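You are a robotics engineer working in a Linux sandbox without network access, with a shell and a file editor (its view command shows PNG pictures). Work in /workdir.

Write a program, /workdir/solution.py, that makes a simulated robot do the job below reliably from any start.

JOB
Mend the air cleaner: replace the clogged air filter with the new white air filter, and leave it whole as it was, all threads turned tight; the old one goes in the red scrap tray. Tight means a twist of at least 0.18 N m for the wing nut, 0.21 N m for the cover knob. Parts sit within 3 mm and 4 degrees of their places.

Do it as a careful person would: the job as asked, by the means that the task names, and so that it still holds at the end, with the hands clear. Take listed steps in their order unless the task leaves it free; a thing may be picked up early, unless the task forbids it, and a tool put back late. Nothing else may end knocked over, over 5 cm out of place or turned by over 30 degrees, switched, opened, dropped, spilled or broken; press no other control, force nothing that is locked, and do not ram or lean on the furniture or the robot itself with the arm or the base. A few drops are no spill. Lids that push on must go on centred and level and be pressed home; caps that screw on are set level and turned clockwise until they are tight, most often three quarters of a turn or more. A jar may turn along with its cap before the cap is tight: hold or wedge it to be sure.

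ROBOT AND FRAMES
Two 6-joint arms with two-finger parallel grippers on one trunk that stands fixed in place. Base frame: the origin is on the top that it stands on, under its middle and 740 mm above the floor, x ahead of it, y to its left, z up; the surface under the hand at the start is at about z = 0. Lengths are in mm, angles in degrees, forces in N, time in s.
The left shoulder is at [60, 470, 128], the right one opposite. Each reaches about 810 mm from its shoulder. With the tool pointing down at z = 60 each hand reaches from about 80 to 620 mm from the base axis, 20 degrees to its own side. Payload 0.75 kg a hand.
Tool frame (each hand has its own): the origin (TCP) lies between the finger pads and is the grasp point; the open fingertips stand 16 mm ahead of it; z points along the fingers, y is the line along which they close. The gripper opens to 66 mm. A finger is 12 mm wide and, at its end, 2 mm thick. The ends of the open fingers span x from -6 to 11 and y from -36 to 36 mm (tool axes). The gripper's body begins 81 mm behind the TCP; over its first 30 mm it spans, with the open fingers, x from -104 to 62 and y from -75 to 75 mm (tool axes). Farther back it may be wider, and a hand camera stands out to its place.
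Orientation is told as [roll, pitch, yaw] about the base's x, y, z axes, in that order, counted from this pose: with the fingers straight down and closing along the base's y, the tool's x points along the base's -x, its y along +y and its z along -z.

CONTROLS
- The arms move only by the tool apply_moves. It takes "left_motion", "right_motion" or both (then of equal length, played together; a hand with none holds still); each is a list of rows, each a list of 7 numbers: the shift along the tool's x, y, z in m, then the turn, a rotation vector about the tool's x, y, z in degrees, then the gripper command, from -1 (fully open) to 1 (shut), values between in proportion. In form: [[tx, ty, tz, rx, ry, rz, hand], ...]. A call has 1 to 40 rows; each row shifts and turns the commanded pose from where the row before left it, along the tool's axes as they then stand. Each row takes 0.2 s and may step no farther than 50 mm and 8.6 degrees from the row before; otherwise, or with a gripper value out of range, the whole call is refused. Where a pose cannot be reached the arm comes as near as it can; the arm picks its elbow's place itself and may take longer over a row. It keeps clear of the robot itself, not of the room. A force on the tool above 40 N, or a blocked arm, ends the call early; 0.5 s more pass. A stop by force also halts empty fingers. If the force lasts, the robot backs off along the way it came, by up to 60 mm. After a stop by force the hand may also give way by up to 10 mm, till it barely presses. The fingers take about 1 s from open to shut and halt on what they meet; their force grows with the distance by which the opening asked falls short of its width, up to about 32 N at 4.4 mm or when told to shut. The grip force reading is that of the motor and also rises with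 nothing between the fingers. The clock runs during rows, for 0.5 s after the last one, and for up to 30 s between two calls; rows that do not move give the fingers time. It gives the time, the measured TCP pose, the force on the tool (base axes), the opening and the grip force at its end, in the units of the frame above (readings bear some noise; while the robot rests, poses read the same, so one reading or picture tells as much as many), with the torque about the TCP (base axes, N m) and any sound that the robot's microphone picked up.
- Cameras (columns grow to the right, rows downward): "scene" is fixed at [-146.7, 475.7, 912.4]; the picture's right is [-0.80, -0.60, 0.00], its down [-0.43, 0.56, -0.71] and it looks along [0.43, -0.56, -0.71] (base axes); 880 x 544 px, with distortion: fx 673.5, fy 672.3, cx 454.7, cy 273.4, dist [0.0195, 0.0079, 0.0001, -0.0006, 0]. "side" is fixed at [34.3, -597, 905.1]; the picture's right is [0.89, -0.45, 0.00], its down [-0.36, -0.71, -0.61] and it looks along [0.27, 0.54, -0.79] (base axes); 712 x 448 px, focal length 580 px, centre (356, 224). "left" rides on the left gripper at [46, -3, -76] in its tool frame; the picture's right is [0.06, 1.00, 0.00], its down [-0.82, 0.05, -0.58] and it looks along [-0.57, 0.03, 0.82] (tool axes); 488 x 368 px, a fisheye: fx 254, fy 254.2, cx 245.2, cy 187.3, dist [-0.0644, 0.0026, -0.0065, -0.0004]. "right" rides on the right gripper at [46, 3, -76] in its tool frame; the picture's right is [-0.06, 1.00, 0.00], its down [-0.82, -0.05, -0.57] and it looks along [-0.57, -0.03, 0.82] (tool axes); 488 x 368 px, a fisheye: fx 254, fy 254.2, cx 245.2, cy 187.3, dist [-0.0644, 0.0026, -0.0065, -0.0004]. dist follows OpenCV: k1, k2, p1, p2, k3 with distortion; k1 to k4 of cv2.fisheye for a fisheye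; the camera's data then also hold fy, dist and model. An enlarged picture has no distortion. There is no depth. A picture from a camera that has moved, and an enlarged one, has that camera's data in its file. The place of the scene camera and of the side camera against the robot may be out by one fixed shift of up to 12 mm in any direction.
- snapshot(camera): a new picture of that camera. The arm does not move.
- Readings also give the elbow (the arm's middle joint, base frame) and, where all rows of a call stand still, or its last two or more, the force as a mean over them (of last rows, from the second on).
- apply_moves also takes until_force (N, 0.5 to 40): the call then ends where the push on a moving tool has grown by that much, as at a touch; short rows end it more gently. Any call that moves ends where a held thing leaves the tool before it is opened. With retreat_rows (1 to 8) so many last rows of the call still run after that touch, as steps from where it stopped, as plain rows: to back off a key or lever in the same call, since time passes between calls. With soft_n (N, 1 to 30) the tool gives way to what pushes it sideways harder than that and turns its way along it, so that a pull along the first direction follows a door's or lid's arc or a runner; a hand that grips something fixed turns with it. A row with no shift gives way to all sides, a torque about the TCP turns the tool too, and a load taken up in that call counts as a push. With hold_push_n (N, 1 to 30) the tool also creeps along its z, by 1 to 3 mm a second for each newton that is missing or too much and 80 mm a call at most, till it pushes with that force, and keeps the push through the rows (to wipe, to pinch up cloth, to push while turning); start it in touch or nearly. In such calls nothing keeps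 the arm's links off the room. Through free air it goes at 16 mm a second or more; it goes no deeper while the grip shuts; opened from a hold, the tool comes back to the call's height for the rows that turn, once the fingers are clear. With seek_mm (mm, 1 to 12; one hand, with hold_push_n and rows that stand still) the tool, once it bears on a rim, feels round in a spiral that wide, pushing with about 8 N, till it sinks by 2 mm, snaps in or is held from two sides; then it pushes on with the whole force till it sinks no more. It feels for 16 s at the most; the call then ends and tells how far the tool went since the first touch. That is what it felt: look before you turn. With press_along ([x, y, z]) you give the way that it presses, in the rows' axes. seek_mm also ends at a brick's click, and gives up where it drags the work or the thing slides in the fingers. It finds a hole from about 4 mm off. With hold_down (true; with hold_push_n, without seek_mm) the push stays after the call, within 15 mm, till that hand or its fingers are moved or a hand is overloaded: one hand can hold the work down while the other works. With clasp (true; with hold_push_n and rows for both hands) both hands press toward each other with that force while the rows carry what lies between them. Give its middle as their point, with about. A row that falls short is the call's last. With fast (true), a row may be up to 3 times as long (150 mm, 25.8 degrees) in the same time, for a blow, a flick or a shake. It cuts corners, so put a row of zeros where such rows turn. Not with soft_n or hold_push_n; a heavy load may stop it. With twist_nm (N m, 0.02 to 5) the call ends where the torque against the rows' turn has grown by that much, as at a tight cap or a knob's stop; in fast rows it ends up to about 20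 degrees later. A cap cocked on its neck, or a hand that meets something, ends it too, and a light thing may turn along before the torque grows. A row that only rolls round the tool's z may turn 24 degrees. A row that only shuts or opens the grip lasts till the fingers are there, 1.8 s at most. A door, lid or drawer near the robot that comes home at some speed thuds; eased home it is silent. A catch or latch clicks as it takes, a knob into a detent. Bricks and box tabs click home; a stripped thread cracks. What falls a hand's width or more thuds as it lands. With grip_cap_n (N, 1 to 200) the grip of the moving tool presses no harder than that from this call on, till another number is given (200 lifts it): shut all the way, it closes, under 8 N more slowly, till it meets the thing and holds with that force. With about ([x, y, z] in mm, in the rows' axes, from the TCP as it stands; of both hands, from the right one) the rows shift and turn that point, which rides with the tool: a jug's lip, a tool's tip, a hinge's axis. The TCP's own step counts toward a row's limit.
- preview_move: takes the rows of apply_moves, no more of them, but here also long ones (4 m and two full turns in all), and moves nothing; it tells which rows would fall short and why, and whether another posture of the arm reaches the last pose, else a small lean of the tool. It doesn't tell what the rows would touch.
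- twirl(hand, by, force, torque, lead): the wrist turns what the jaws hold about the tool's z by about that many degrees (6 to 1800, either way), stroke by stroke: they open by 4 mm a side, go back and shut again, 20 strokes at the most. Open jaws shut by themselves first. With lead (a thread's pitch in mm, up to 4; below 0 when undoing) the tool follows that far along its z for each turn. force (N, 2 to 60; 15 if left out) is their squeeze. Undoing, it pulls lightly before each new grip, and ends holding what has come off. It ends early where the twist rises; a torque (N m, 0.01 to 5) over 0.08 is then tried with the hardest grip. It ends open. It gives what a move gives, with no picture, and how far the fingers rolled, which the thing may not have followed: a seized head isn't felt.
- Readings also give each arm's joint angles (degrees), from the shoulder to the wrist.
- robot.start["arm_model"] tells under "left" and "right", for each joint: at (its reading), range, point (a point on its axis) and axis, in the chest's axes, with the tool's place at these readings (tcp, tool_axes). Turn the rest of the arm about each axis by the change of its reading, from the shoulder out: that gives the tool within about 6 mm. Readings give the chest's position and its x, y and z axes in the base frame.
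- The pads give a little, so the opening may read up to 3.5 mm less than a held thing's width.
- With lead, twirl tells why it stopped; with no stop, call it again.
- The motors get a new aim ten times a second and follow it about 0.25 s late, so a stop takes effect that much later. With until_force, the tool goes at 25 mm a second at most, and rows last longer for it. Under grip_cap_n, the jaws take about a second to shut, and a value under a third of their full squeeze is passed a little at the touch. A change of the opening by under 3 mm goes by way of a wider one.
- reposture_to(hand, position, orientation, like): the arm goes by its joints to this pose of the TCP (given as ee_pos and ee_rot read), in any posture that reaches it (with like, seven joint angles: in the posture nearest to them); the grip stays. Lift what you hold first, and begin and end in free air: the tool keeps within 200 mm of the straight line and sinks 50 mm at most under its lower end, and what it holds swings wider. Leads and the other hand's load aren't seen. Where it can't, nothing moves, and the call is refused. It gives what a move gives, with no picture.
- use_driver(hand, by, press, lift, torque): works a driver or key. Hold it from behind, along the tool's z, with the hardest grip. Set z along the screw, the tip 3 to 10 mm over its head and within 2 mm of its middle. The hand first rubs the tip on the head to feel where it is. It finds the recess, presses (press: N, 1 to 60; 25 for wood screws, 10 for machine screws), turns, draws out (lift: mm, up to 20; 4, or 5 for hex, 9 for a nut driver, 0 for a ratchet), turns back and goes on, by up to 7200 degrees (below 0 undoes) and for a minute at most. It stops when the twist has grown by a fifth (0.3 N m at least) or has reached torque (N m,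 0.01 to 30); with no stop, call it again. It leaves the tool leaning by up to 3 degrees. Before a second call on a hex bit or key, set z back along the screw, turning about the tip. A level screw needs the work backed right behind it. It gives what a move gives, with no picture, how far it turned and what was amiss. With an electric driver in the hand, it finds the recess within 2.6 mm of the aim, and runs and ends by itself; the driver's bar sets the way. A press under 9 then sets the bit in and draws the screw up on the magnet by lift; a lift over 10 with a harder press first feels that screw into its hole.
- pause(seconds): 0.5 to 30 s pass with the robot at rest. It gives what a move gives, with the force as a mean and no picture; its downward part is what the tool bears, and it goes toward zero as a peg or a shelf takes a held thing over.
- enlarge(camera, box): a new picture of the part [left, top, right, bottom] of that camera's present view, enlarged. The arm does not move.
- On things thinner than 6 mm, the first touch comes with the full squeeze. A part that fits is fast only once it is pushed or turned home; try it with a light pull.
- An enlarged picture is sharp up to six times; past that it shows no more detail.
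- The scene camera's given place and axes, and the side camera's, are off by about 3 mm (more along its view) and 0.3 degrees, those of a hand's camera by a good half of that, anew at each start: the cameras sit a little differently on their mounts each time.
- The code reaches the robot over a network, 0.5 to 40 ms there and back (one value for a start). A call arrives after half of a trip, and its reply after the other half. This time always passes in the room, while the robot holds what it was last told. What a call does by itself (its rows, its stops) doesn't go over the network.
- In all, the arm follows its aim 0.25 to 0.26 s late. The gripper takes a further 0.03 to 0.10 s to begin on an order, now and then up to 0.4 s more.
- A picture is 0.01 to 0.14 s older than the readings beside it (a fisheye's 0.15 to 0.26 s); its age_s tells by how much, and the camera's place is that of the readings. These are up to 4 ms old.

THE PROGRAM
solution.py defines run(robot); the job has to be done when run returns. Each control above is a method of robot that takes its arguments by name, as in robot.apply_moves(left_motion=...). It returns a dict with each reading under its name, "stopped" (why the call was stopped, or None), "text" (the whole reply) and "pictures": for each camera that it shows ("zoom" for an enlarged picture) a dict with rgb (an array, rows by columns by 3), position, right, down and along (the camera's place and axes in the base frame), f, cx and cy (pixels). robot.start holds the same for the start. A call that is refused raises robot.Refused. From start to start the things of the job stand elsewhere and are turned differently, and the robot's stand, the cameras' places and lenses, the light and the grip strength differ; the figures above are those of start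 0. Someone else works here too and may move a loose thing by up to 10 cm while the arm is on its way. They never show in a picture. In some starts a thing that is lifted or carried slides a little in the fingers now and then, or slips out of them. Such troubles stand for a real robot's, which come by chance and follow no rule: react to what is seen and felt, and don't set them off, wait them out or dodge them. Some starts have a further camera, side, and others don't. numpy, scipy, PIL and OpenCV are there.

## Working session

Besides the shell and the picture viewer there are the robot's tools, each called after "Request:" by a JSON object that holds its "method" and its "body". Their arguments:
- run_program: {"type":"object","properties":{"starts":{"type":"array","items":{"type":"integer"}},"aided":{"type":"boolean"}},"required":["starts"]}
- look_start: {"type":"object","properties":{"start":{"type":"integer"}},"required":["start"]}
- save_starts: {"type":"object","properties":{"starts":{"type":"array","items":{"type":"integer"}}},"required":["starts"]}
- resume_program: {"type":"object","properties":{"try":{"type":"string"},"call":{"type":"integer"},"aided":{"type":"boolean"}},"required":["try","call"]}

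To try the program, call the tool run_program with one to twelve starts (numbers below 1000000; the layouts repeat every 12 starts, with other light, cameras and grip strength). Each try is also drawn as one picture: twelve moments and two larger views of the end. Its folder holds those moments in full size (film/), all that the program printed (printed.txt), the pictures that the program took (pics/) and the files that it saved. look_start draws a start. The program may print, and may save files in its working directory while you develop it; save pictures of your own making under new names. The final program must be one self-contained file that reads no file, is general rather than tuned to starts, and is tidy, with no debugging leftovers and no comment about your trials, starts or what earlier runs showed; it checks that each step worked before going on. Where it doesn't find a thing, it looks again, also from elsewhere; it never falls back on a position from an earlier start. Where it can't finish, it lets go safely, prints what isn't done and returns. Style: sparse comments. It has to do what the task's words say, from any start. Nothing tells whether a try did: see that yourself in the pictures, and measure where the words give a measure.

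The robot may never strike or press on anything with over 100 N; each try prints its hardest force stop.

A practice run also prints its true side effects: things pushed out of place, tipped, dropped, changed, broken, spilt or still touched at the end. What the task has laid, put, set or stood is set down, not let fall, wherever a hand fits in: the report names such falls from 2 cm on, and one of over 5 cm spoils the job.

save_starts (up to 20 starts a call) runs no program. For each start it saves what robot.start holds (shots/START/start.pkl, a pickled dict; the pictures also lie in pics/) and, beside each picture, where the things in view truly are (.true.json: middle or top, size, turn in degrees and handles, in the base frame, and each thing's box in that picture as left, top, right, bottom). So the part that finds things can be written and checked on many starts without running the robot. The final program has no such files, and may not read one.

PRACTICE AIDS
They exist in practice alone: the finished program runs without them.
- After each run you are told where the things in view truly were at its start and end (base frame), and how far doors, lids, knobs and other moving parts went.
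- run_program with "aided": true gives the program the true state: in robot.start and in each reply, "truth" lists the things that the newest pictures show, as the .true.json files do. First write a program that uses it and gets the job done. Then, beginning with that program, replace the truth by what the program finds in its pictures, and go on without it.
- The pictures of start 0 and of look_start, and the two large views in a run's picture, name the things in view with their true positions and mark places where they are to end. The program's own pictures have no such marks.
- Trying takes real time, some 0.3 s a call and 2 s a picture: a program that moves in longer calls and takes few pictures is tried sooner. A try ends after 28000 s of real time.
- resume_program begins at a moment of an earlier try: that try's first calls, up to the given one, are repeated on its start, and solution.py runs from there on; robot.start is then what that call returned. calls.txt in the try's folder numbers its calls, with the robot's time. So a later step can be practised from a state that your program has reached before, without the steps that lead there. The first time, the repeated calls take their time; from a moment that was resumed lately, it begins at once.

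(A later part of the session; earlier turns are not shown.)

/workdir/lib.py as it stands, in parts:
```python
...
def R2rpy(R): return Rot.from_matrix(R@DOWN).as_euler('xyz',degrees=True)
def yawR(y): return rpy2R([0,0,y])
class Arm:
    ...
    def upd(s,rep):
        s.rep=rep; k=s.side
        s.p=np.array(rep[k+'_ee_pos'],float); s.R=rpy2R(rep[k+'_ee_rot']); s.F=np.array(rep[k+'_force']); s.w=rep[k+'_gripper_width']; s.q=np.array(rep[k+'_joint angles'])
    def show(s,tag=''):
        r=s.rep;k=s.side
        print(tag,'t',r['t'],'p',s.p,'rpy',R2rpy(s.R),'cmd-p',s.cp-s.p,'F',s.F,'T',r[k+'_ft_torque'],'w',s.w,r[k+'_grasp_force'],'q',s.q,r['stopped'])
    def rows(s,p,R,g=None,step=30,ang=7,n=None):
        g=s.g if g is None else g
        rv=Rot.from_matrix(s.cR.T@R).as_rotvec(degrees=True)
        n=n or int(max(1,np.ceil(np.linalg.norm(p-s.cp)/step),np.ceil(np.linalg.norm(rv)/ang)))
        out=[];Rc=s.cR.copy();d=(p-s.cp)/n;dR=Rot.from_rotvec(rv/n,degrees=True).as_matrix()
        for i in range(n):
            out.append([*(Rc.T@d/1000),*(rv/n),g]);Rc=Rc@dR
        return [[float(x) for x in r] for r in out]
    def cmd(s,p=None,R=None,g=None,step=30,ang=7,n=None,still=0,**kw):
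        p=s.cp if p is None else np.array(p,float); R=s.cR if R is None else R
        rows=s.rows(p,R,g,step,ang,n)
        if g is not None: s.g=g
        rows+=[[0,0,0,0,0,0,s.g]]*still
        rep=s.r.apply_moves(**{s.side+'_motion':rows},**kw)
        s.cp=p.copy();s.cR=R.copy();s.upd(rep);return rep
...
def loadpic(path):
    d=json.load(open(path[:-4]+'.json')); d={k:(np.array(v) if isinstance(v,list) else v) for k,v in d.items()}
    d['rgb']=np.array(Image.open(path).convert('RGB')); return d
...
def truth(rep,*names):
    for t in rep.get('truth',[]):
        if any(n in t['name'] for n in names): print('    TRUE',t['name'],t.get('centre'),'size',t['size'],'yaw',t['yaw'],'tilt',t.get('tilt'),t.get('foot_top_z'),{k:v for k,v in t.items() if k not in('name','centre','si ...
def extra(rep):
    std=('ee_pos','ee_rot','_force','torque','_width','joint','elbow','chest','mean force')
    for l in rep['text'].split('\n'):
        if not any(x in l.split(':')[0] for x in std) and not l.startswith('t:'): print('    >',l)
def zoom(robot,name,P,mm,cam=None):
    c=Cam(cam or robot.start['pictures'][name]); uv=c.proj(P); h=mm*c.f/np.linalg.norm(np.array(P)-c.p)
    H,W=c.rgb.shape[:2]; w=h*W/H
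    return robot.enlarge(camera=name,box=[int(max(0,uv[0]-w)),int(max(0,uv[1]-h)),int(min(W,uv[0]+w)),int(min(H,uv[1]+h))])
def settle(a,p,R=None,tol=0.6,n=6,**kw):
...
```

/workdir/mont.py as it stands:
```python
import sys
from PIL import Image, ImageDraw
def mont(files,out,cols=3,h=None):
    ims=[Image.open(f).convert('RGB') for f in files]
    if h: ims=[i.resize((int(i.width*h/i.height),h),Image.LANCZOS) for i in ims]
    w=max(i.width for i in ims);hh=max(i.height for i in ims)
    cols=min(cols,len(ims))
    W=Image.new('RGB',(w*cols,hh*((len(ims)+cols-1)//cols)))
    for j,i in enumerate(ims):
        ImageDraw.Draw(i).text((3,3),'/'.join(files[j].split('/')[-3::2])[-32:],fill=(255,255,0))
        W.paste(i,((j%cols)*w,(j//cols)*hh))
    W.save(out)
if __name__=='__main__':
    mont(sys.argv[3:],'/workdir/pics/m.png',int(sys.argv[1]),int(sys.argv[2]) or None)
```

View /workdir/pics/m.png

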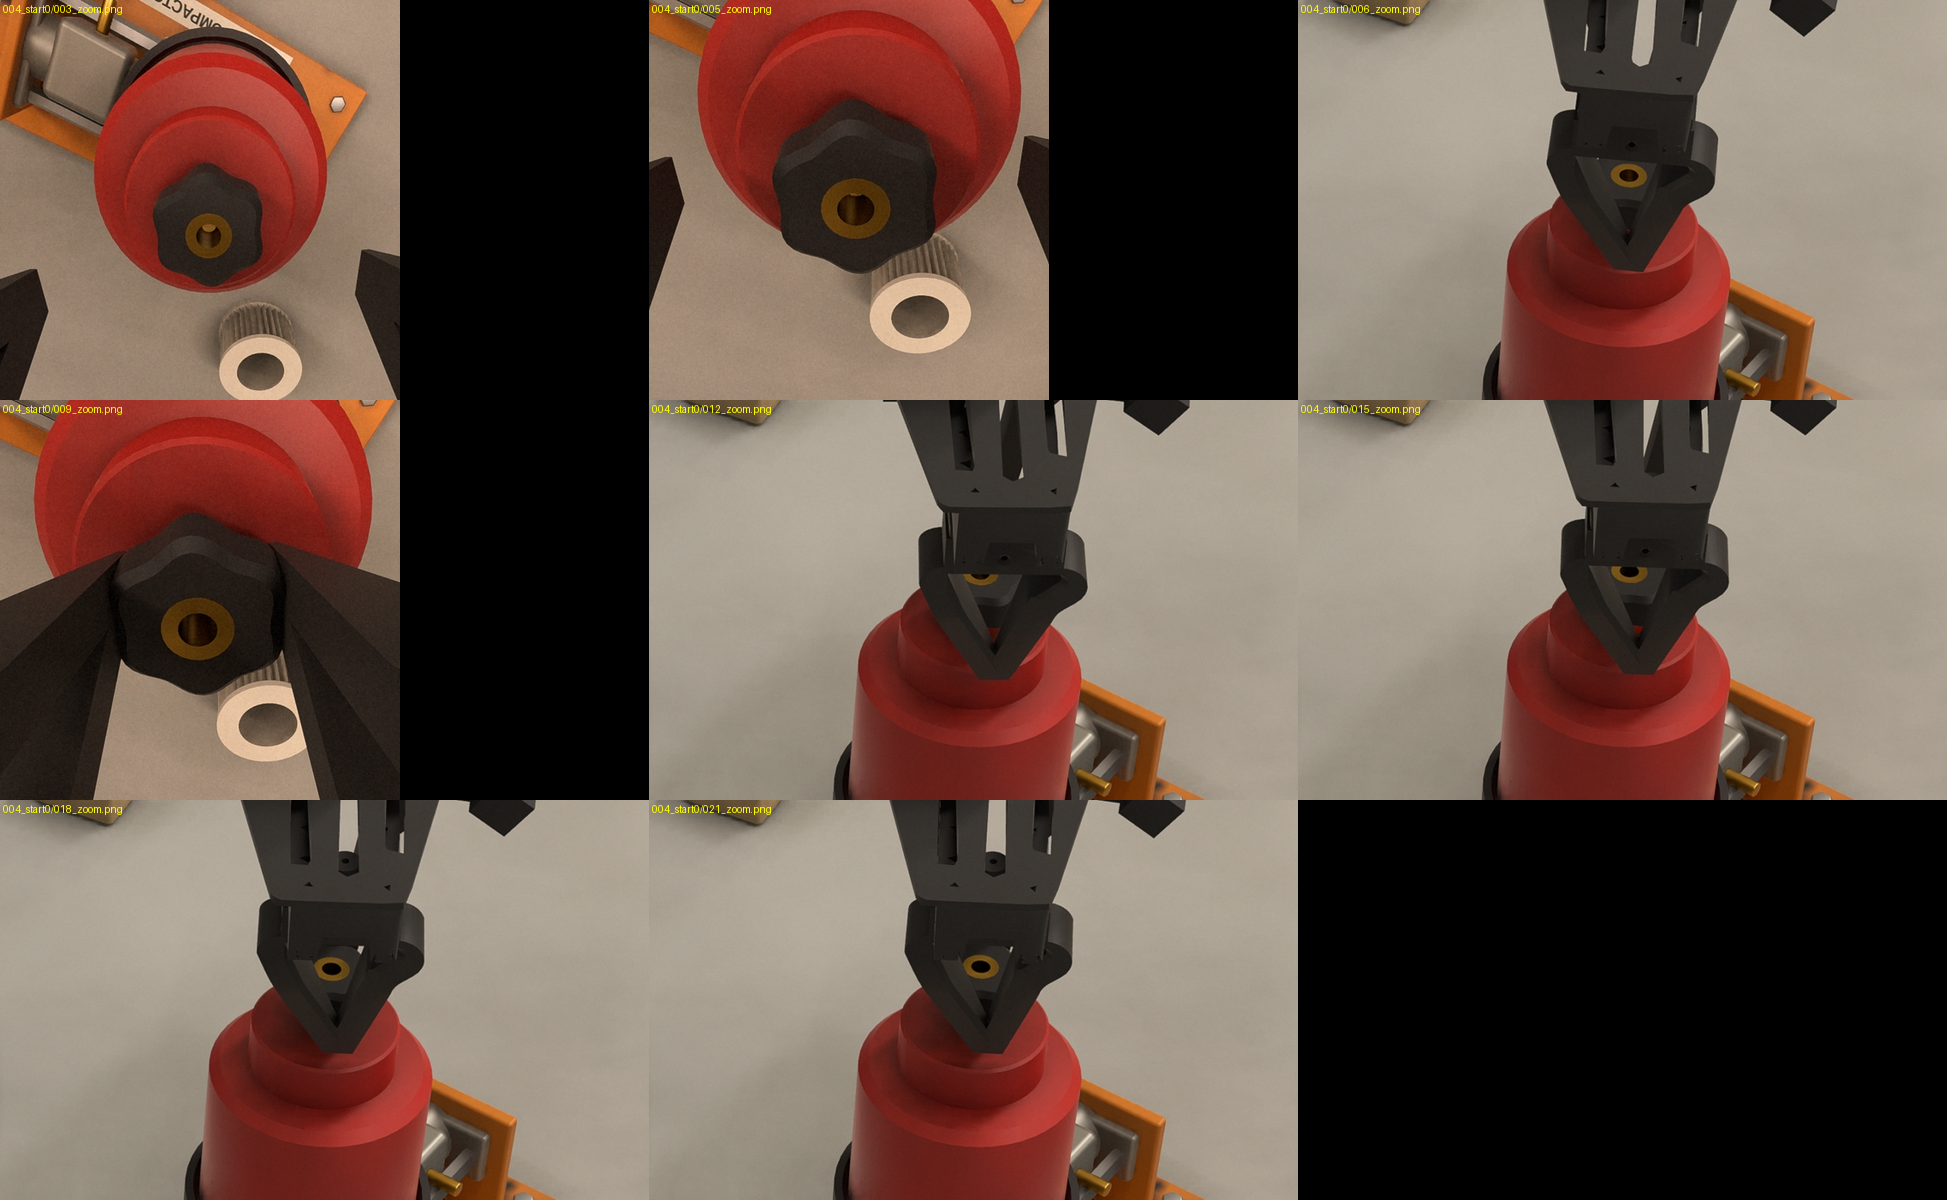

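```bash
cd /workdir; cat > solution.py <<'E'
import sys; sys.path.insert(0,'/workdir')
from lib import *
def run(robot):
    a=Arm(robot,'right'); sc=loadpic('/workdir/shots/0/pics/000_scene.png')
    r=robot.twirl(hand='right',by=-1800,force=30,lead=-1.0); a.upd(r); a.show('twirl'); extra(r)
    r=zoom(robot,'scene',[260,-280,170],70,sc); truth(r,'knob','cover')
    a.cp=a.p.copy();a.cR=a.R.copy()
    if a.w<35:
        a.g=1
        a.cmd(a.cp+[0,0,40]); a.show('up')
        r=zoom(robot,'scene',[260,-280,190],70,sc); truth(r,'knob','cover')
        r=robot.enlarge(camera='right',box=[160,40,330,220])
E
```

```text
(no output)
```

Request:
{"method": "resume_program", "body": {"try": "004_start0", "call": 21, "aided": true}}

```text
refused: call: 1 to 16 in that try
```

```bash
cd /workdir; cat runs/004_start0/calls.txt | tr '\n' ';'
```

```text
1 2.1 s apply_moves;2 2.9 s apply_moves;3 2.9 s enlarge;4 3.8 s apply_moves;5 3.8 s enlarge;6 3.8 s enlarge;7 5.1 s apply_moves;8 5.1 s enlarge;9 53.5 s twirl;10 53.5 s enlarge;11 97.1 s twirl;12 97.1 s enlarge;13 133.9 s twirl;14 133.9 s enlarge;15 170.1 s twirl;16 170.1 s enlarge;
```

Request:
{"method": "resume_program", "body": {"try": "004_start0", "call": 15, "aided": true}}

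```text
start 0: the program ran to its end; ended at 237 s after 2 calls; force stops 0; side effects: none; picture: runs/005_start0/film.png
truly, at the start (base frame, mm): white air filter middle [373.0, -188.0, 25.0], turned 41.0 degrees; air cleaner cover middle [260.0, -280.0, 116.0], turned -90.0 degrees; cover knob middle [260.0, -280.0, 170.0], turned -90.0 degrees; red scrap tray top [280.0, 100.0, 4.0], turned -90.0 degrees; beige paver middle [520.0, -530.0, 12.0], turned -82.0 degrees
truly, at the end (base frame, mm): white air filter middle [373.0, -188.0, 25.0], turned 41.0 degrees; air cleaner cover middle [260.0, -280.0, 116.0], turned -90.0 degrees; cover knob middle [260.0, -280.0, 176.0], turned 69.0 degrees; red scrap tray top [280.0, 100.0, 4.0], turned -90.0 degrees; beige paver middle [520.0, -530.0, 12.0], turned -82.0 degrees; red scrap tray middle [280.0, 100.0, 18.0], turned -90.0 degrees
twirl t 237.3 p [ 258.9 -277.6  185.2] rpy [   1.3   -0.6 -170.2] cmd-p [-0.7 -0.5 -3.3] F [-0.6 -0.5 -0.8] T [0.14, -0.08, -0.02] w 41.7 0.0 q [  44.6  -14.1    0.   113.4   -0.7   81.8 -145.2] None
    > fingers rolled: -880.0
    > strokes: 6
    TRUE air cleaner cover [260.0, -280.0, 116.0] size [79.0, 79.0, 88.0] yaw -90.0 tilt 0 [72.0, 160.0] {}
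    TRUE cover knob [260.0, -280.0, 176.0] size [32.0, 28.0, 21.0] yaw 69.0 tilt 0 [166.0, 187.0] {}
```

```bash
cd /workdir; d=$(ls -d runs/* | tail -1); ls $d/pics; python3 mont.py 3 400 $d/pics/*zoom.png
```

```text
024_zoom.json
024_zoom.png
```

View /workdir/pics/m.png

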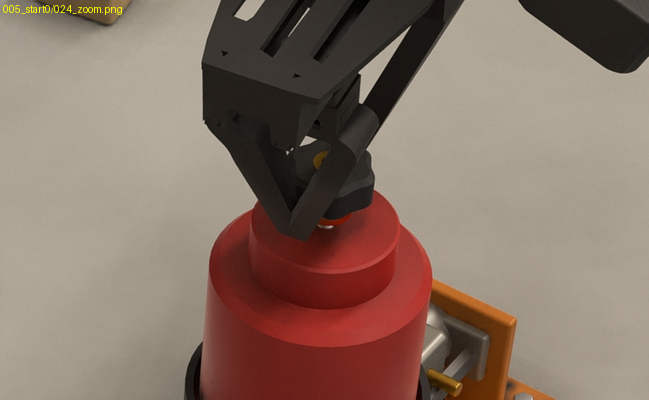

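```bash
cd /workdir; cat runs/005_start0/calls.txt | tail -3; cat >> lib.py <<'E'
def gw(w): return float(np.clip(1-2*w/66,-1,1))
def roll_rows(deg,g,dz=0):
    n=int(np.ceil(abs(deg)/23.9)); return [[0,0,dz/n/1000,0,0,deg/n,g]]*n
def play(a,rows,**kw):
    rep=a.r.apply_moves(**{a.side+'_motion':[[float(x) for x in r] for r in rows]},**kw)
    for r in rows:
        a.cp=a.cp+a.cR@np.array(r[:3])*1000; a.cR=a.cR@Rot.from_rotvec(r[3:6],degrees=True).as_matrix()
    a.g=rows[-1][6]; a.upd(rep); return rep
def Z(g): return [[0,0,0,0,0,0,g]]
E
cat > solution.py <<'E'
import sys; sys.path.insert(0,'/workdir')
from lib import *
def run(robot):
    a=Arm(robot,'right'); sc=loadpic('/workdir/shots/0/pics/000_scene.png')
    o=gw(42)
    for i in range(6):
        r=play(a,roll_rows(300,o)+Z(o)+Z(1)+roll_rows(-300,1)); a.show('st'); extra(r)
        z0=a.p[2]
        a.cmd(a.cp+[0,0,10]); a.show('pull')
        r=zoom(robot,'scene',[260,-280,170],50,sc); truth(r,'knob')
        if a.p[2]-z0>4.5: break
        a.cmd(a.cp+[0,0,-9]); play(a,Z(o))
    a.cmd(a.cp+[0,0,30]); a.show('up')
    r=zoom(robot,'scene',[260,-280,190],50,sc); truth(r,'knob','cover')
    r=robot.enlarge(camera='right',box=[160,40,330,220])
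E
```

```text
15 170.1 s twirl
16 237.3 s twirl
17 237.3 s enlarge
```

Request:
{"method": "resume_program", "body": {"try": "005_start0", "call": 16, "aided": true}}

```text
start 0: the program ran to its end; ended at 245 s after 6 calls; force stops 0; side effects: ac knob is still touched; picture: runs/006_start0/film.png
truly, at the start (base frame, mm): white air filter middle [373.0, -188.0, 25.0], turned 41.0 degrees; air cleaner cover middle [260.0, -280.0, 116.0], turned -90.0 degrees; cover knob middle [260.0, -280.0, 170.0], turned -90.0 degrees; red scrap tray top [280.0, 100.0, 4.0], turned -90.0 degrees; beige paver middle [520.0, -530.0, 12.0], turned -82.0 degrees
truly, at the end (base frame, mm): white air filter middle [373.0, -188.0, 25.0], turned 41.0 degrees; filter plate middle [260.0, -280.0, 129.0], turned -90.0 degrees; air cleaner cover middle [260.0, -280.0, 116.0], turned -90.0 degrees; wing nut middle [260.0, -280.0, 144.0], turned -90.0 degrees; cover knob middle [260.0, -280.0, 210.0], turned 7.0 degrees; red scrap tray top [280.0, 100.0, 4.0], turned -90.0 degrees; beige paver middle [520.0, -530.0, 12.0], turned -82.0 degrees; red scrap tray middle [280.0, 100.0, 18.0], turned -90.0 degrees
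st t 244.0 p [ 258.9 -277.5  186. ] rpy [   1.1   -0.5 -170.8] cmd-p [ 0.1 -0.1 -0.8] F [-0.8 -1.6  0.1] T [-0.01, 0.14, 0.0] w 26.9 31.7 q [  44.6  -14.2    0.   113.3   -0.7   81.8 -144.5] None
pull t 244.7 p [ 258.1 -278.1  191.2] rpy [   1.5   -0.9 -170.7] cmd-p [0.9 0.5 4. ] F [-0.5 -1.3 -3.5] T [0.16, -0.05, -0.03] w 26.9 32.1 q [  44.6  -14.2    0.   112.3   -0.7   83.5 -144.6] None
    TRUE cover knob [259.0, -281.0, 183.0] size [32.0, 28.0, 21.0] yaw 7.0 tilt 2 [171.0, 194.0] {}
up t 245.4 p [ 258.6 -277.8  218.8] rpy [   1.7   -1.2 -170.7] cmd-p [0.4 0.2 6.4] F [ 0.7  0.4 -3.4] T [0.18, -0.03, -0.02] w 26.9 32.0 q [  44.6  -14.3    0.   107.2   -0.7   89.  -144.7] None
    TRUE air cleaner cover [260.0, -280.0, 116.0] size [79.0, 79.0, 88.0] yaw -90.0 tilt 0 [72.0, 160.0] {}
    TRUE cover knob [260.0, -280.0, 210.0] size [32.0, 28.0, 21.0] yaw 7.0 tilt 2 [199.0, 221.0] {}
```

```bash
cd /workdir; d=$(ls -d runs/* | tail -1); python3 mont.py 3 330 $d/pics/*zoom.png
```

```text
(no output)
```

View /workdir/pics/m.png

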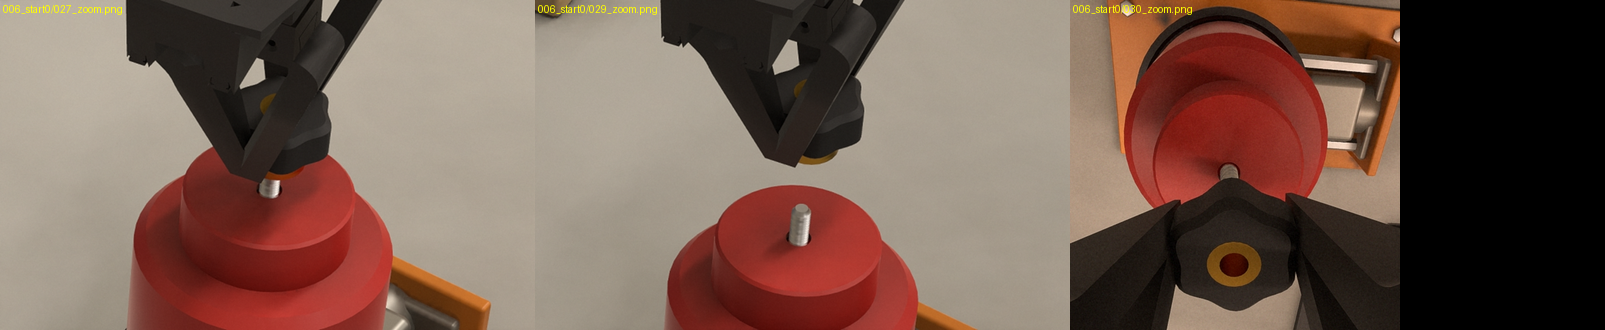

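```bash
cd /workdir; cat > solution.py <<'E'
import sys; sys.path.insert(0,'/workdir')
from lib import *
def run(robot):
    a=Arm(robot,'right'); C=np.array([259.3,-278.5,0]); U=np.array([0,0,1.])
    def look(): robot.enlarge(camera='right',box=[120,0,370,250])
    settle(a,C+U*230,yawR(30)); look()
    for y in (-120,-45,120,195):
        q=a.q[6]; d=y-R2rpy(a.cR)[2]
        play(a,roll_rows(-d,-1)); look()
    play(a,roll_rows(195+90,-1))
    o=gw(42)
    settle(a,C+U*181,g=o); a.show('at')
    for i in range(9):
        r=play(a,(roll_rows(300,o,-0.8)+Z(o) if i else [])+Z(1)+roll_rows(-300,1)+(Z(o) if i<8 else [])); 
    a.show('st')
    a.cmd(a.cp+[0,0,45]); a.show('up')
    play(a,roll_rows(180,1))
    r=zoom(robot,'scene',[260,-280,190],45); truth(r,'knob')
    settle(a,[380,-400,220]);
    zoom(robot,'scene',[260,-280,120],75);zoom(robot,'side',[260,-280,120],75)
    settle(a,[380,-400,40]); r=zoom(robot,'scene',[380,-400,30],45); truth(r,'knob')
    r=a.cmd(a.cp-U*35,step=4,until_force=4); a.show('touch'); extra(r); a.cp=a.p+a.bias
    r=zoom(robot,'scene',[380,-400,30],45); truth(r,'knob')
    play(a,Z(-1)); a.cmd(a.cp+U*40); look()
    a.cmd([380,-400,220]); r=zoom(robot,'scene',[380,-400,30],45); truth(r,'knob')
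    settle(a,C+U*220,yawR(43)); look()
    settle(a,C+U*162); look(); play(a,Z(1)); a.show('cover'); look()
    a.cmd(a.cp+U*30,step=8); r=zoom(robot,'scene',[260,-280,120],75); truth(r,'cover');a.show(); look()
    a.cmd(a.cp+U*90,step=15); r=zoom(robot,'scene',[260,-280,160],75); truth(r,'cover');a.show(); look()
    settle(a,[300,-520,280]); settle(a,[300,-520,110]);
    r=a.cmd(a.cp-U*35,step=4,until_force=4); a.show('touch'); extra(r); a.cp=a.p+a.bias
    play(a,Z(-1)); a.cmd(a.cp+U*130)
    r=zoom(robot,'scene',[260,-280,125],60); truth(r,'plate','nut','filter','cover'); zoom(robot,'side',[260,-280,125],60)
    settle(a,C+U*220,yawR(90)); look()
    settle(a,C+U*180); look()
E
```

```text
(no output)
```

Request:
{"method": "run_program", "body": {"starts": [0], "aided": true}}

```text
start 0: the program ran to its end; ended at 138 s after 107 calls; force stops 0; side effects: none; picture: runs/007_start0/film.png
truly, at the start (base frame, mm): white air filter middle [373.0, -188.0, 25.0], turned 41.0 degrees; air cleaner cover middle [260.0, -280.0, 116.0], turned -90.0 degrees; cover knob middle [260.0, -280.0, 170.0], turned -90.0 degrees; red scrap tray top [280.0, 100.0, 4.0], turned -90.0 degrees; beige paver middle [520.0, -530.0, 12.0], turned -82.0 degrees
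truly, at the end (base frame, mm): white air filter middle [373.0, -188.0, 25.0], turned 41.0 degrees; filter plate middle [260.0, -280.0, 129.0], turned -90.0 degrees; air cleaner cover middle [303.0, -521.0, 44.0], turned -90.0 degrees; wing nut middle [260.0, -280.0, 144.0], turned -90.0 degrees; cover knob middle [381.0, -399.0, 11.0], turned 157.0 degrees; clogged air filter middle [260.0, -280.0, 97.0], turned -90.0 degrees; red scrap tray top [280.0, 100.0, 4.0], turned -90.0 degrees; beige paver middle [520.0, -530.0, 12.0], turned -82.0 degrees; red scrap tray middle [280.0, 100.0, 18.0], turned -90.0 degrees
 the row's line, as far along as the tool got
    > stopped in row 6 (right hand): the force on the tool changed by as much as was asked; the commanded pose now lies on the row's line, as far along as the tool got
    TRUE cover knob [381.0, -399.0, 11.0] size [32.0, 28.0, 21.0] yaw 157.0 tilt 2 [0.0, 22.0] {}
    TRUE cover knob [381.0, -399.0, 11.0] size [32.0, 28.0, 21.0] yaw 157.0 tilt 0 [0.0, 21.0] {}
cover t 107.5 p [ 259.6 -278.1  161.5] rpy [-0.5 -0.2 43. ] cmd-p [-2.1  0.5 -9.8] F [0.9 0.4 6.8] T [-0.09, 0.2, 0.0] w 49.5 31.9 q [ 44.2 -14.    0.  118.   -0.5  75.9   1.2] None
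    TRUE air cleaner cover [258.0, -282.0, 137.0] size [79.0, 79.0, 88.0] yaw -90.0 tilt 1 [92.0, 182.0] {}
    TRUE cover knob [381.0, -399.0, 11.0] size [32.0, 28.0, 21.0] yaw 157.0 tilt 0 [0.0, 21.0] {}
 t 108.8 p [ 257.8 -278.6  183. ] rpy [-0.5  1.  43.1] cmd-p [-0.3  1.  -1.3] F [ 0.8  0.6 -4.9] T [0.16, -0.1, 0.02] w 49.5 32.5 q [ 44.4 -14.4   0.  114.2  -0.4  81.3   1.2] None
    TRUE air cleaner cover [259.0, -281.0, 231.0] size [79.0, 79.0, 88.0] yaw -90.0 tilt 1 [186.0, 275.0] {}
    TRUE cover knob [381.0, -399.0, 11.0] size [32.0, 28.0, 21.0] yaw 157.0 tilt 0 [0.0, 21.0] {}
 t 110.5 p [ 258.1 -278.6  276.1] rpy [-0.5  0.5 43. ] cmd-p [-0.6  1.  -4.4] F [-2.3 -1.8 -3.6] T [0.13, -0.06, 0.0] w 49.5 32.0 q [ 44.3 -14.9   0.   96.8  -0.4  98.7   1.2] None
touch t 123.9 p [ 303.7 -520.5   89.7] rpy [-0.6 -0.7 42.9] cmd-p [ -3.4   0.2 -20.8] F [ 1.9 -0.6  0.3] T [-0.18, -0.33, 0.0] w 49.5 32.1 q [-11.8 -14.5   0.  133.1   0.1  60.5 -54.8] stopped in row 9 (right hand): the force on the tool changed by as much as was asked; the commanded pose now lies on the row's line, as far along as the tool got
    > stopped in row 9 (right hand): the force on the tool changed by as much as was asked; the commanded pose now lies on the row's line, as far along as the tool got
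    TRUE white air filter [373.0, -188.0, 25.0] size [54.0, 54.0, 50.0] yaw 41.0 tilt 0 [0.0, 50.0] {}
    TRUE filter plate [260.0, -280.0, 129.0] size [56.0, 53.0, 13.0] yaw -90.0 tilt 0 [122.0, 135.0] {}
    TRUE air cleaner cover [303.0, -521.0, 44.0] size [79.0, 79.0, 88.0] yaw -90.0 tilt 0 [0.0, 88.0] {}
    TRUE wing nut [260.0, -280.0, 144.0] size [36.0, 16.0, 18.0] yaw -90.0 tilt 0 [135.0, 153.0] {}
    TRUE cover knob [381.0, -399.0, 11.0] size [32.0, 28.0, 21.0] yaw 157.0 tilt 0 [0.0, 21.0] {}
    TRUE clogged air filter [260.0, -280.0, 97.0] size [54.0, 54.0, 50.0] yaw -90.0 tilt 0 [72.0, 122.0] {}
```

```bash
cd /workdir; d=$(ls -d runs/* | tail -1); ls $d/pics/*zoom.png | xargs -n1 basename | tr '\n' ' '; tail -1 $d/calls.txt; python3 mont.py 4 330 $(ls $d/pics/*zoom.png | tail -16)
```

```text
009_zoom.png 011_zoom.png 013_zoom.png 016_zoom.png 018_zoom.png 048_zoom.png 057_zoom.png 058_zoom.png 062_zoom.png 064_zoom.png 067_zoom.png 070_zoom.png 079_zoom.png 082_zoom.png 084_zoom.png 086_zoom.png 087_zoom.png 090_zoom.png 091_zoom.png 109_zoom.png 110_zoom.png 119_zoom.png 128_zoom.png 107 138.0 s enlarge
```

View /workdir/pics/m.png

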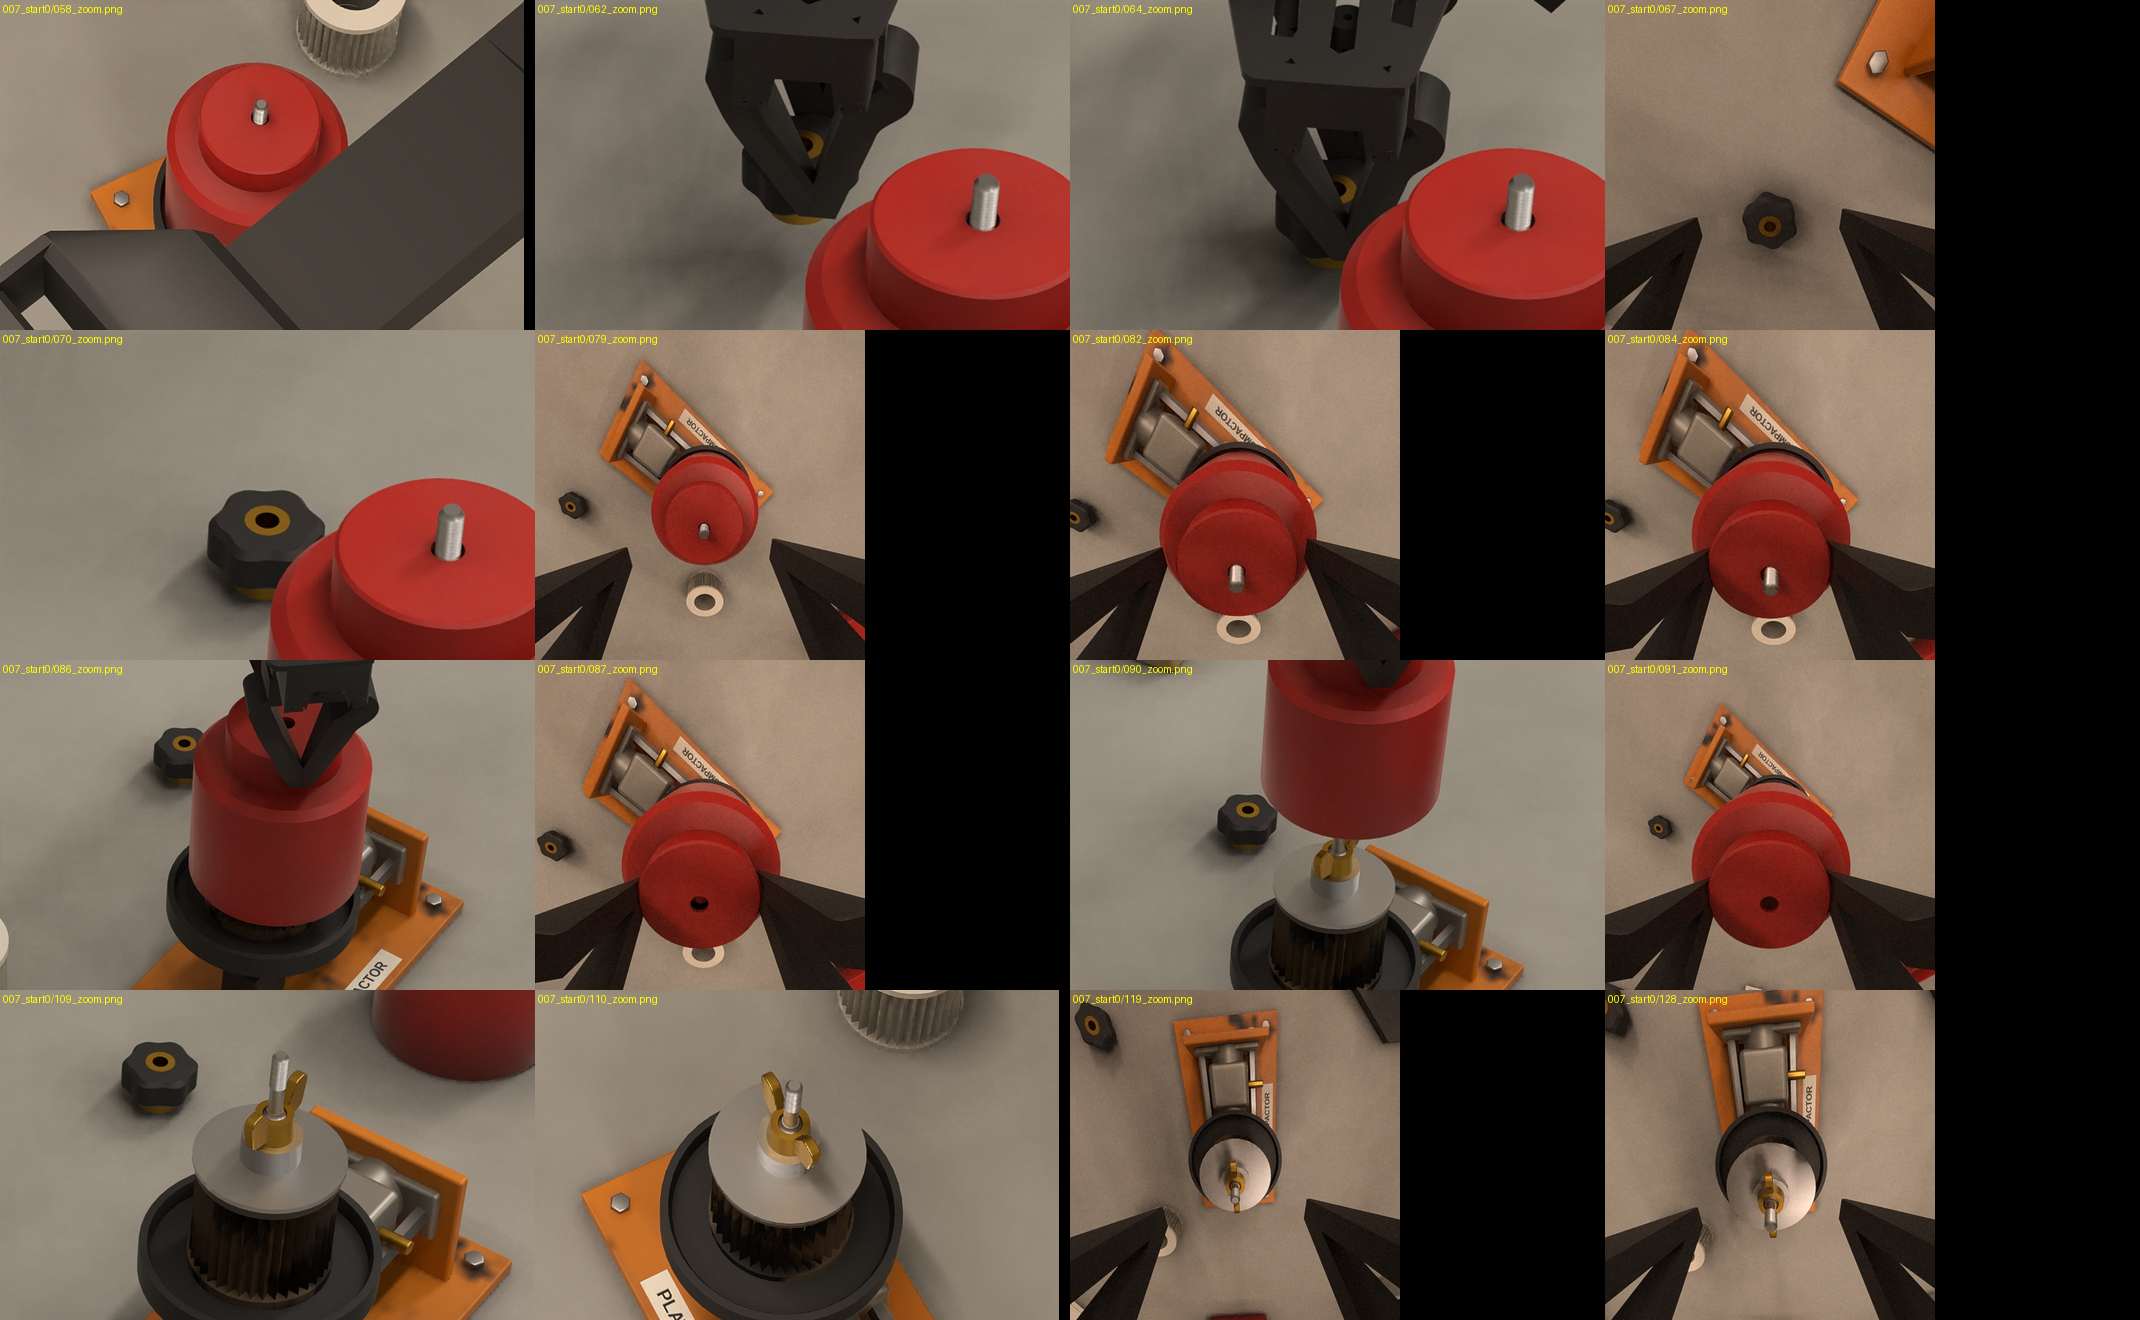

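```bash
cd /workdir; d=runs/007_start0; grep -v '>' $d/printed.txt | head -12 | cut -c1-170; python3 - <<'E'
from PIL import Image
a=Image.open('/workdir/runs/007_start0/pics/109_zoom.png').crop((200,60,860,542)).resize((990,723),Image.LANCZOS)
b=Image.open('/workdir/runs/007_start0/pics/128_zoom.png').crop((120,130,380,390)).resize((723,723),Image.LANCZOS)
W=Image.new('RGB',(1713,723));W.paste(a,(0,0));W.paste(b,(990,0));W.save('/workdir/pics/m.png')
E
```

```text
at t 20.9 p [ 259.3 -277.9  181.4] rpy [  0.3  -0.5 -90.2] cmd-p [0.1 1.5 1.6] F [-0.6 -0.4 -0.8] T [0.04, 0.06, 0.02] w 42.1 0.1 q [ 44.3 -14.7   0.  114.7  -0.5  80.  1
st t 81.2 p [ 259.6 -276.5  191.6] rpy [   0.7    0.1 -150.3] cmd-p [-0.2  0.1 -2.2] F [ 0.3  2.  -0.4] T [-0.12, 0.07, -0.02] w 27.7 31.8 q [  44.6  -14.8    0.   112.8 
up t 82.1 p [ 259.4 -276.9  230.9] rpy [   0.9   -0.8 -150.1] cmd-p [0.  0.5 3.5] F [ 0.5 -0.1 -3.1] T [0.15, -0.09, 0.0] w 27.7 31.9 q [  44.6  -14.8    0.   105.3   -0.
    TRUE cover knob [263.0, -278.0, 219.0] size [32.0, 28.0, 21.0] yaw 157.0 tilt 4 [207.0, 230.0] {}
    TRUE cover knob [382.0, -399.0, 25.0] size [32.0, 28.0, 21.0] yaw 157.0 tilt 3 [14.0, 37.0] {}
touch t 94.3 p [ 379.4 -400.2   24.7] rpy [-0.3  0.2 30.3] cmd-p [ -1.3   0.3 -27.5] F [-1.4  0.4  0.1] T [0.01, -0.23, 0.01] w 27.7 32.2 q [ 12.5   7.4   0.  122.7  -0.4
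    TRUE cover knob [381.0, -399.0, 11.0] size [32.0, 28.0, 21.0] yaw 157.0 tilt 2 [0.0, 22.0] {}
    TRUE cover knob [381.0, -399.0, 11.0] size [32.0, 28.0, 21.0] yaw 157.0 tilt 0 [0.0, 21.0] {}
cover t 107.5 p [ 259.6 -278.1  161.5] rpy [-0.5 -0.2 43. ] cmd-p [-2.1  0.5 -9.8] F [0.9 0.4 6.8] T [-0.09, 0.2, 0.0] w 49.5 31.9 q [ 44.2 -14.    0.  118.   -0.5  75.9 
    TRUE air cleaner cover [258.0, -282.0, 137.0] size [79.0, 79.0, 88.0] yaw -90.0 tilt 1 [92.0, 182.0] {}
    TRUE cover knob [381.0, -399.0, 11.0] size [32.0, 28.0, 21.0] yaw 157.0 tilt 0 [0.0, 21.0] {}
 t 108.8 p [ 257.8 -278.6  183. ] rpy [-0.5  1.  43.1] cmd-p [-0.3  1.  -1.3] F [ 0.8  0.6 -4.9] T [0.16, -0.1, 0.02] w 49.5 32.5 q [ 44.4 -14.4   0.  114.2  -0.4  81.3  
```

View /workdir/pics/m.png

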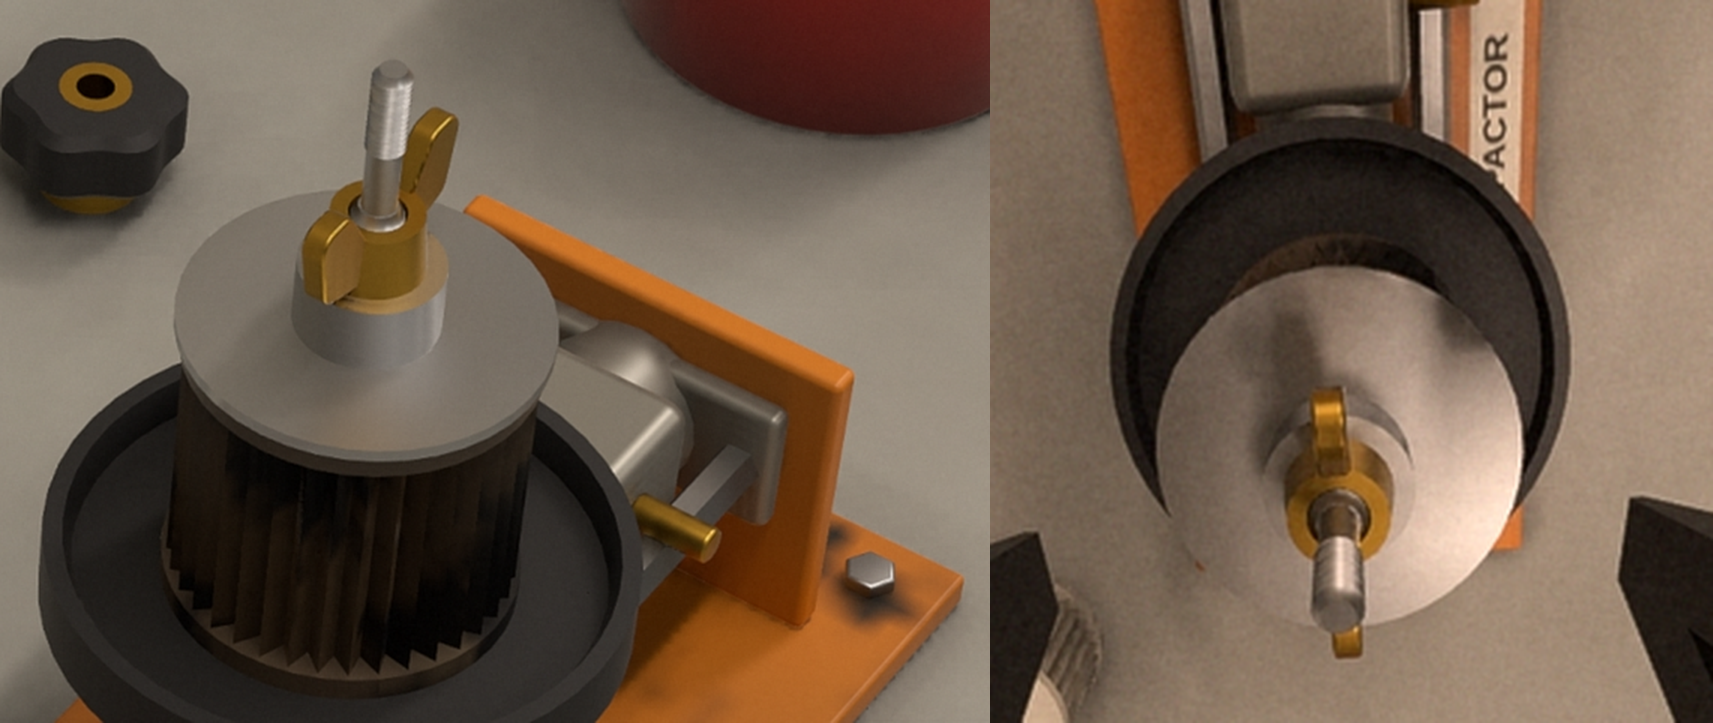

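```bash
cd /workdir; cat >> lib.py <<'E'
def touch(a,d,f=4):
    p0=a.cp.copy(); d=np.array(d,float); r=a.cmd(p0+d,step=4,until_force=f)
    if r['stopped']:
        u=d/np.linalg.norm(d); a.cp=p0+u*((a.p-p0)@u)
    a.bias=np.zeros(3)
    return r
E
cat > solution.py <<'E'
import sys; sys.path.insert(0,'/workdir')
from lib import *
def run(robot):
    r=robot.pause(seconds=0.5)
    robot.start.update(r); a=Arm(robot,'right'); C=np.array([259.3,-278.5,0]); U=np.array([0,0,1.])
    sc=loadpic('/workdir/shots/0/pics/000_scene.png')
    def look(): return robot.enlarge(camera='right',box=[120,0,370,250])
    def close(): return robot.enlarge(camera='right',box=[185,95,305,215])
    o=gw(50)
    play(a,roll_rows(180,o))
    settle(a,C+U*154); close()
    for i in range(22):
        r=play(a,(roll_rows(180,o,-0.62)+Z(o) if i else [])+Z(1)+roll_rows(-180,1)); 
        r=robot.preview_move(right_motion=Z(1))
        t=[t for t in r['truth'] if 'nut' in t['name']][0]; print(i,a.p,a.w,t['centre'],t['yaw'],t['tilt'])
        if i==0: close()
        if i>5:
            z0=a.p[2]; a.cmd(a.cp+U*10)
            if a.p[2]-z0>4.5: break
            print('  rise',a.p[2]-z0,a.F); a.cmd(a.cp-U*10)
        play(a,Z(o))
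    a.cmd(a.cp+U*40,step=8); a.show('up'); close(); look()
    r=zoom(robot,'scene',[260,-280,165],50,sc); truth(r,'nut')
    P=[400,-320]
    settle(a,P+[220]);settle(a,P+[35]); touch(a,-U*25); a.show('touch'); r=close(); truth(r,'nut')
    play(a,Z(-1)); a.cmd(a.cp+U*40); r=close(); truth(r,'nut'); a.cmd(a.cp+U*150)
    settle(a,C+U*200,yawR(43)); look()
    settle(a,C+U*143); play(a,Z(1)); a.show('plate'); close()
    a.cmd(a.cp+U*70,step=8); a.show('up'); look()
    r=zoom(robot,'scene',[260,-280,165],50,sc); truth(r,'plate')
    P=[440,-250]
    settle(a,P+[220]);settle(a,P+[35]); touch(a,-U*25); a.show('touch')
    play(a,Z(-1)); a.cmd(a.cp+U*40); r=look(); truth(r,'plate'); a.cmd(a.cp+U*150)
    settle(a,C+U*200); look()
    settle(a,C+U*118); play(a,Z(1)); a.show('old'); look()
    a.cmd(a.cp+U*120,step=12); a.show('up'); look()
    P=[200,-100]
    settle(a,P+[240]);settle(a,P+[60]); touch(a,-U*25); a.show('touch')
    play(a,Z(-1)); a.cmd(a.cp+U*60); r=look(); truth(r,'clog'); a.cmd(a.cp+U*130)
    zoom(robot,'scene',[260,-280,110],75,sc)
    settle(a,C+U*220); look()
    for y in (-90,0,90,180):
        play(a,roll_rows(R2rpy(a.cR)[2]-y,-1)); look()
    play(a,roll_rows(137,-1))
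E
```

```text
(no output)
```

Request:
{"method": "resume_program", "body": {"try": "007_start0", "call": 107, "aided": true}}

```text
start 0: the program crashed; ended at 211 s after 57 calls; force stops 15, the hardest at 61 N; side effects: none; picture: runs/008_start0/film.png
truly, at the start (base frame, mm): white air filter middle [373.0, -188.0, 25.0], turned 41.0 degrees; air cleaner cover middle [260.0, -280.0, 116.0], turned -90.0 degrees; cover knob middle [260.0, -280.0, 170.0], turned -90.0 degrees; red scrap tray top [280.0, 100.0, 4.0], turned -90.0 degrees; beige paver middle [520.0, -530.0, 12.0], turned -82.0 degrees
truly, at the end (base frame, mm): white air filter middle [373.0, -188.0, 25.0], turned 41.0 degrees; filter plate middle [260.0, -280.0, 129.0], turned -90.0 degrees; air cleaner cover middle [303.0, -521.0, 44.0], turned -90.0 degrees; wing nut middle [260.0, -280.0, 148.0], turned 90.0 degrees; cover knob middle [381.0, -399.0, 11.0], turned 157.0 degrees; clogged air filter middle [260.0, -280.0, 97.0], turned -90.0 degrees; red scrap tray top [280.0, 100.0, 4.0], turned -90.0 degrees
0 [ 258.7 -278.1  156.2] 12.9 [260.0, -280.0, 145.0] 64.0 0
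1 [ 258.6 -277.6  157. ] 12.5 [260.0, -280.0, 145.0] -115.0 0
2 [ 258.5 -277.1  157.8] 12.9 [260.0, -280.0, 146.0] 65.0 0
3 [ 258.8 -277.4  158.8] 12.9 [260.0, -280.0, 146.0] -115.0 0
4 [ 258.5 -276.9  159.5] 12.5 [260.0, -280.0, 147.0] 65.0 0
5 [ 258.7 -278.   160. ] 12.5 [260.0, -280.0, 148.0] -114.0 0
6 [ 258.6 -277.   160.9] 12.5 [260.0, -280.0, 148.0] 65.0 0
up t 192.1 p [ 258.7 -277.5  166.1] rpy [ 1.4  1.7 90.4] cmd-p [ 0.49 -1.65 42.62] F [2.3 1.3 4. ] T [-0.22, 0.15, 0.01] w 5.5 31.9 q [ 44.2 -12.7   0.  115.8  -0.3  79.1 -46.1] stopped in row 3 (right hand): the force on the tool passed its limit at 61 N (the readings are from after the stop); the commanded pose is now the measured one
    TRUE wing nut [260.0, -280.0, 148.0] size [36.0, 16.0, 18.0] yaw 87.0 tilt 0 [139.0, 157.0] {}
touch t 207.2 p [ 261.5 -275.5  166.8] rpy [ 22.4   4.7 109. ] cmd-p [1802.1 -572.7    0. ] F [-3.  -2.8 -2.3] T [0.38, -0.47, -0.02] w 10.9 31.9 q [ 41.    1.1   0.  103.5   4.2  97.8 -67.4] stopped in row 3 (right hand): the force on the tool changed by as much as was asked; the commanded pose now lies on the row's line, as far along as the tool got
    TRUE wing nut [260.0, -280.0, 148.0] size [36.0, 16.0, 18.0] yaw 90.0 tilt 0 [139.0, 157.0] {}
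    TRUE wing nut [260.0, -280.0, 148.0] size [36.0, 16.0, 18.0] yaw 90.0 tilt 0 [139.0, 157.0] {}
Traceback (most recent call last):
  File "solution.py", line 27, in run
    settle(a,C+U*200,yawR(43)); look()
    ~~~~~~^^^^^^^^^^^^^^^^^^^^
  File "/workdir/lib.py", line 75, in settle
    a.cmd(p+getattr(a,'bias',0),R,**kw)
    ~~~~~^^^^^^^^^^^^^^^^^^^^^^^^^^^^^^
  File "/workdir/lib.py", line 30, in cmd
    rep=s.r.apply_moves(**{s.side+'_motion':rows},**kw)
Refused: the rows must be a list of 1 to 40 entries
```

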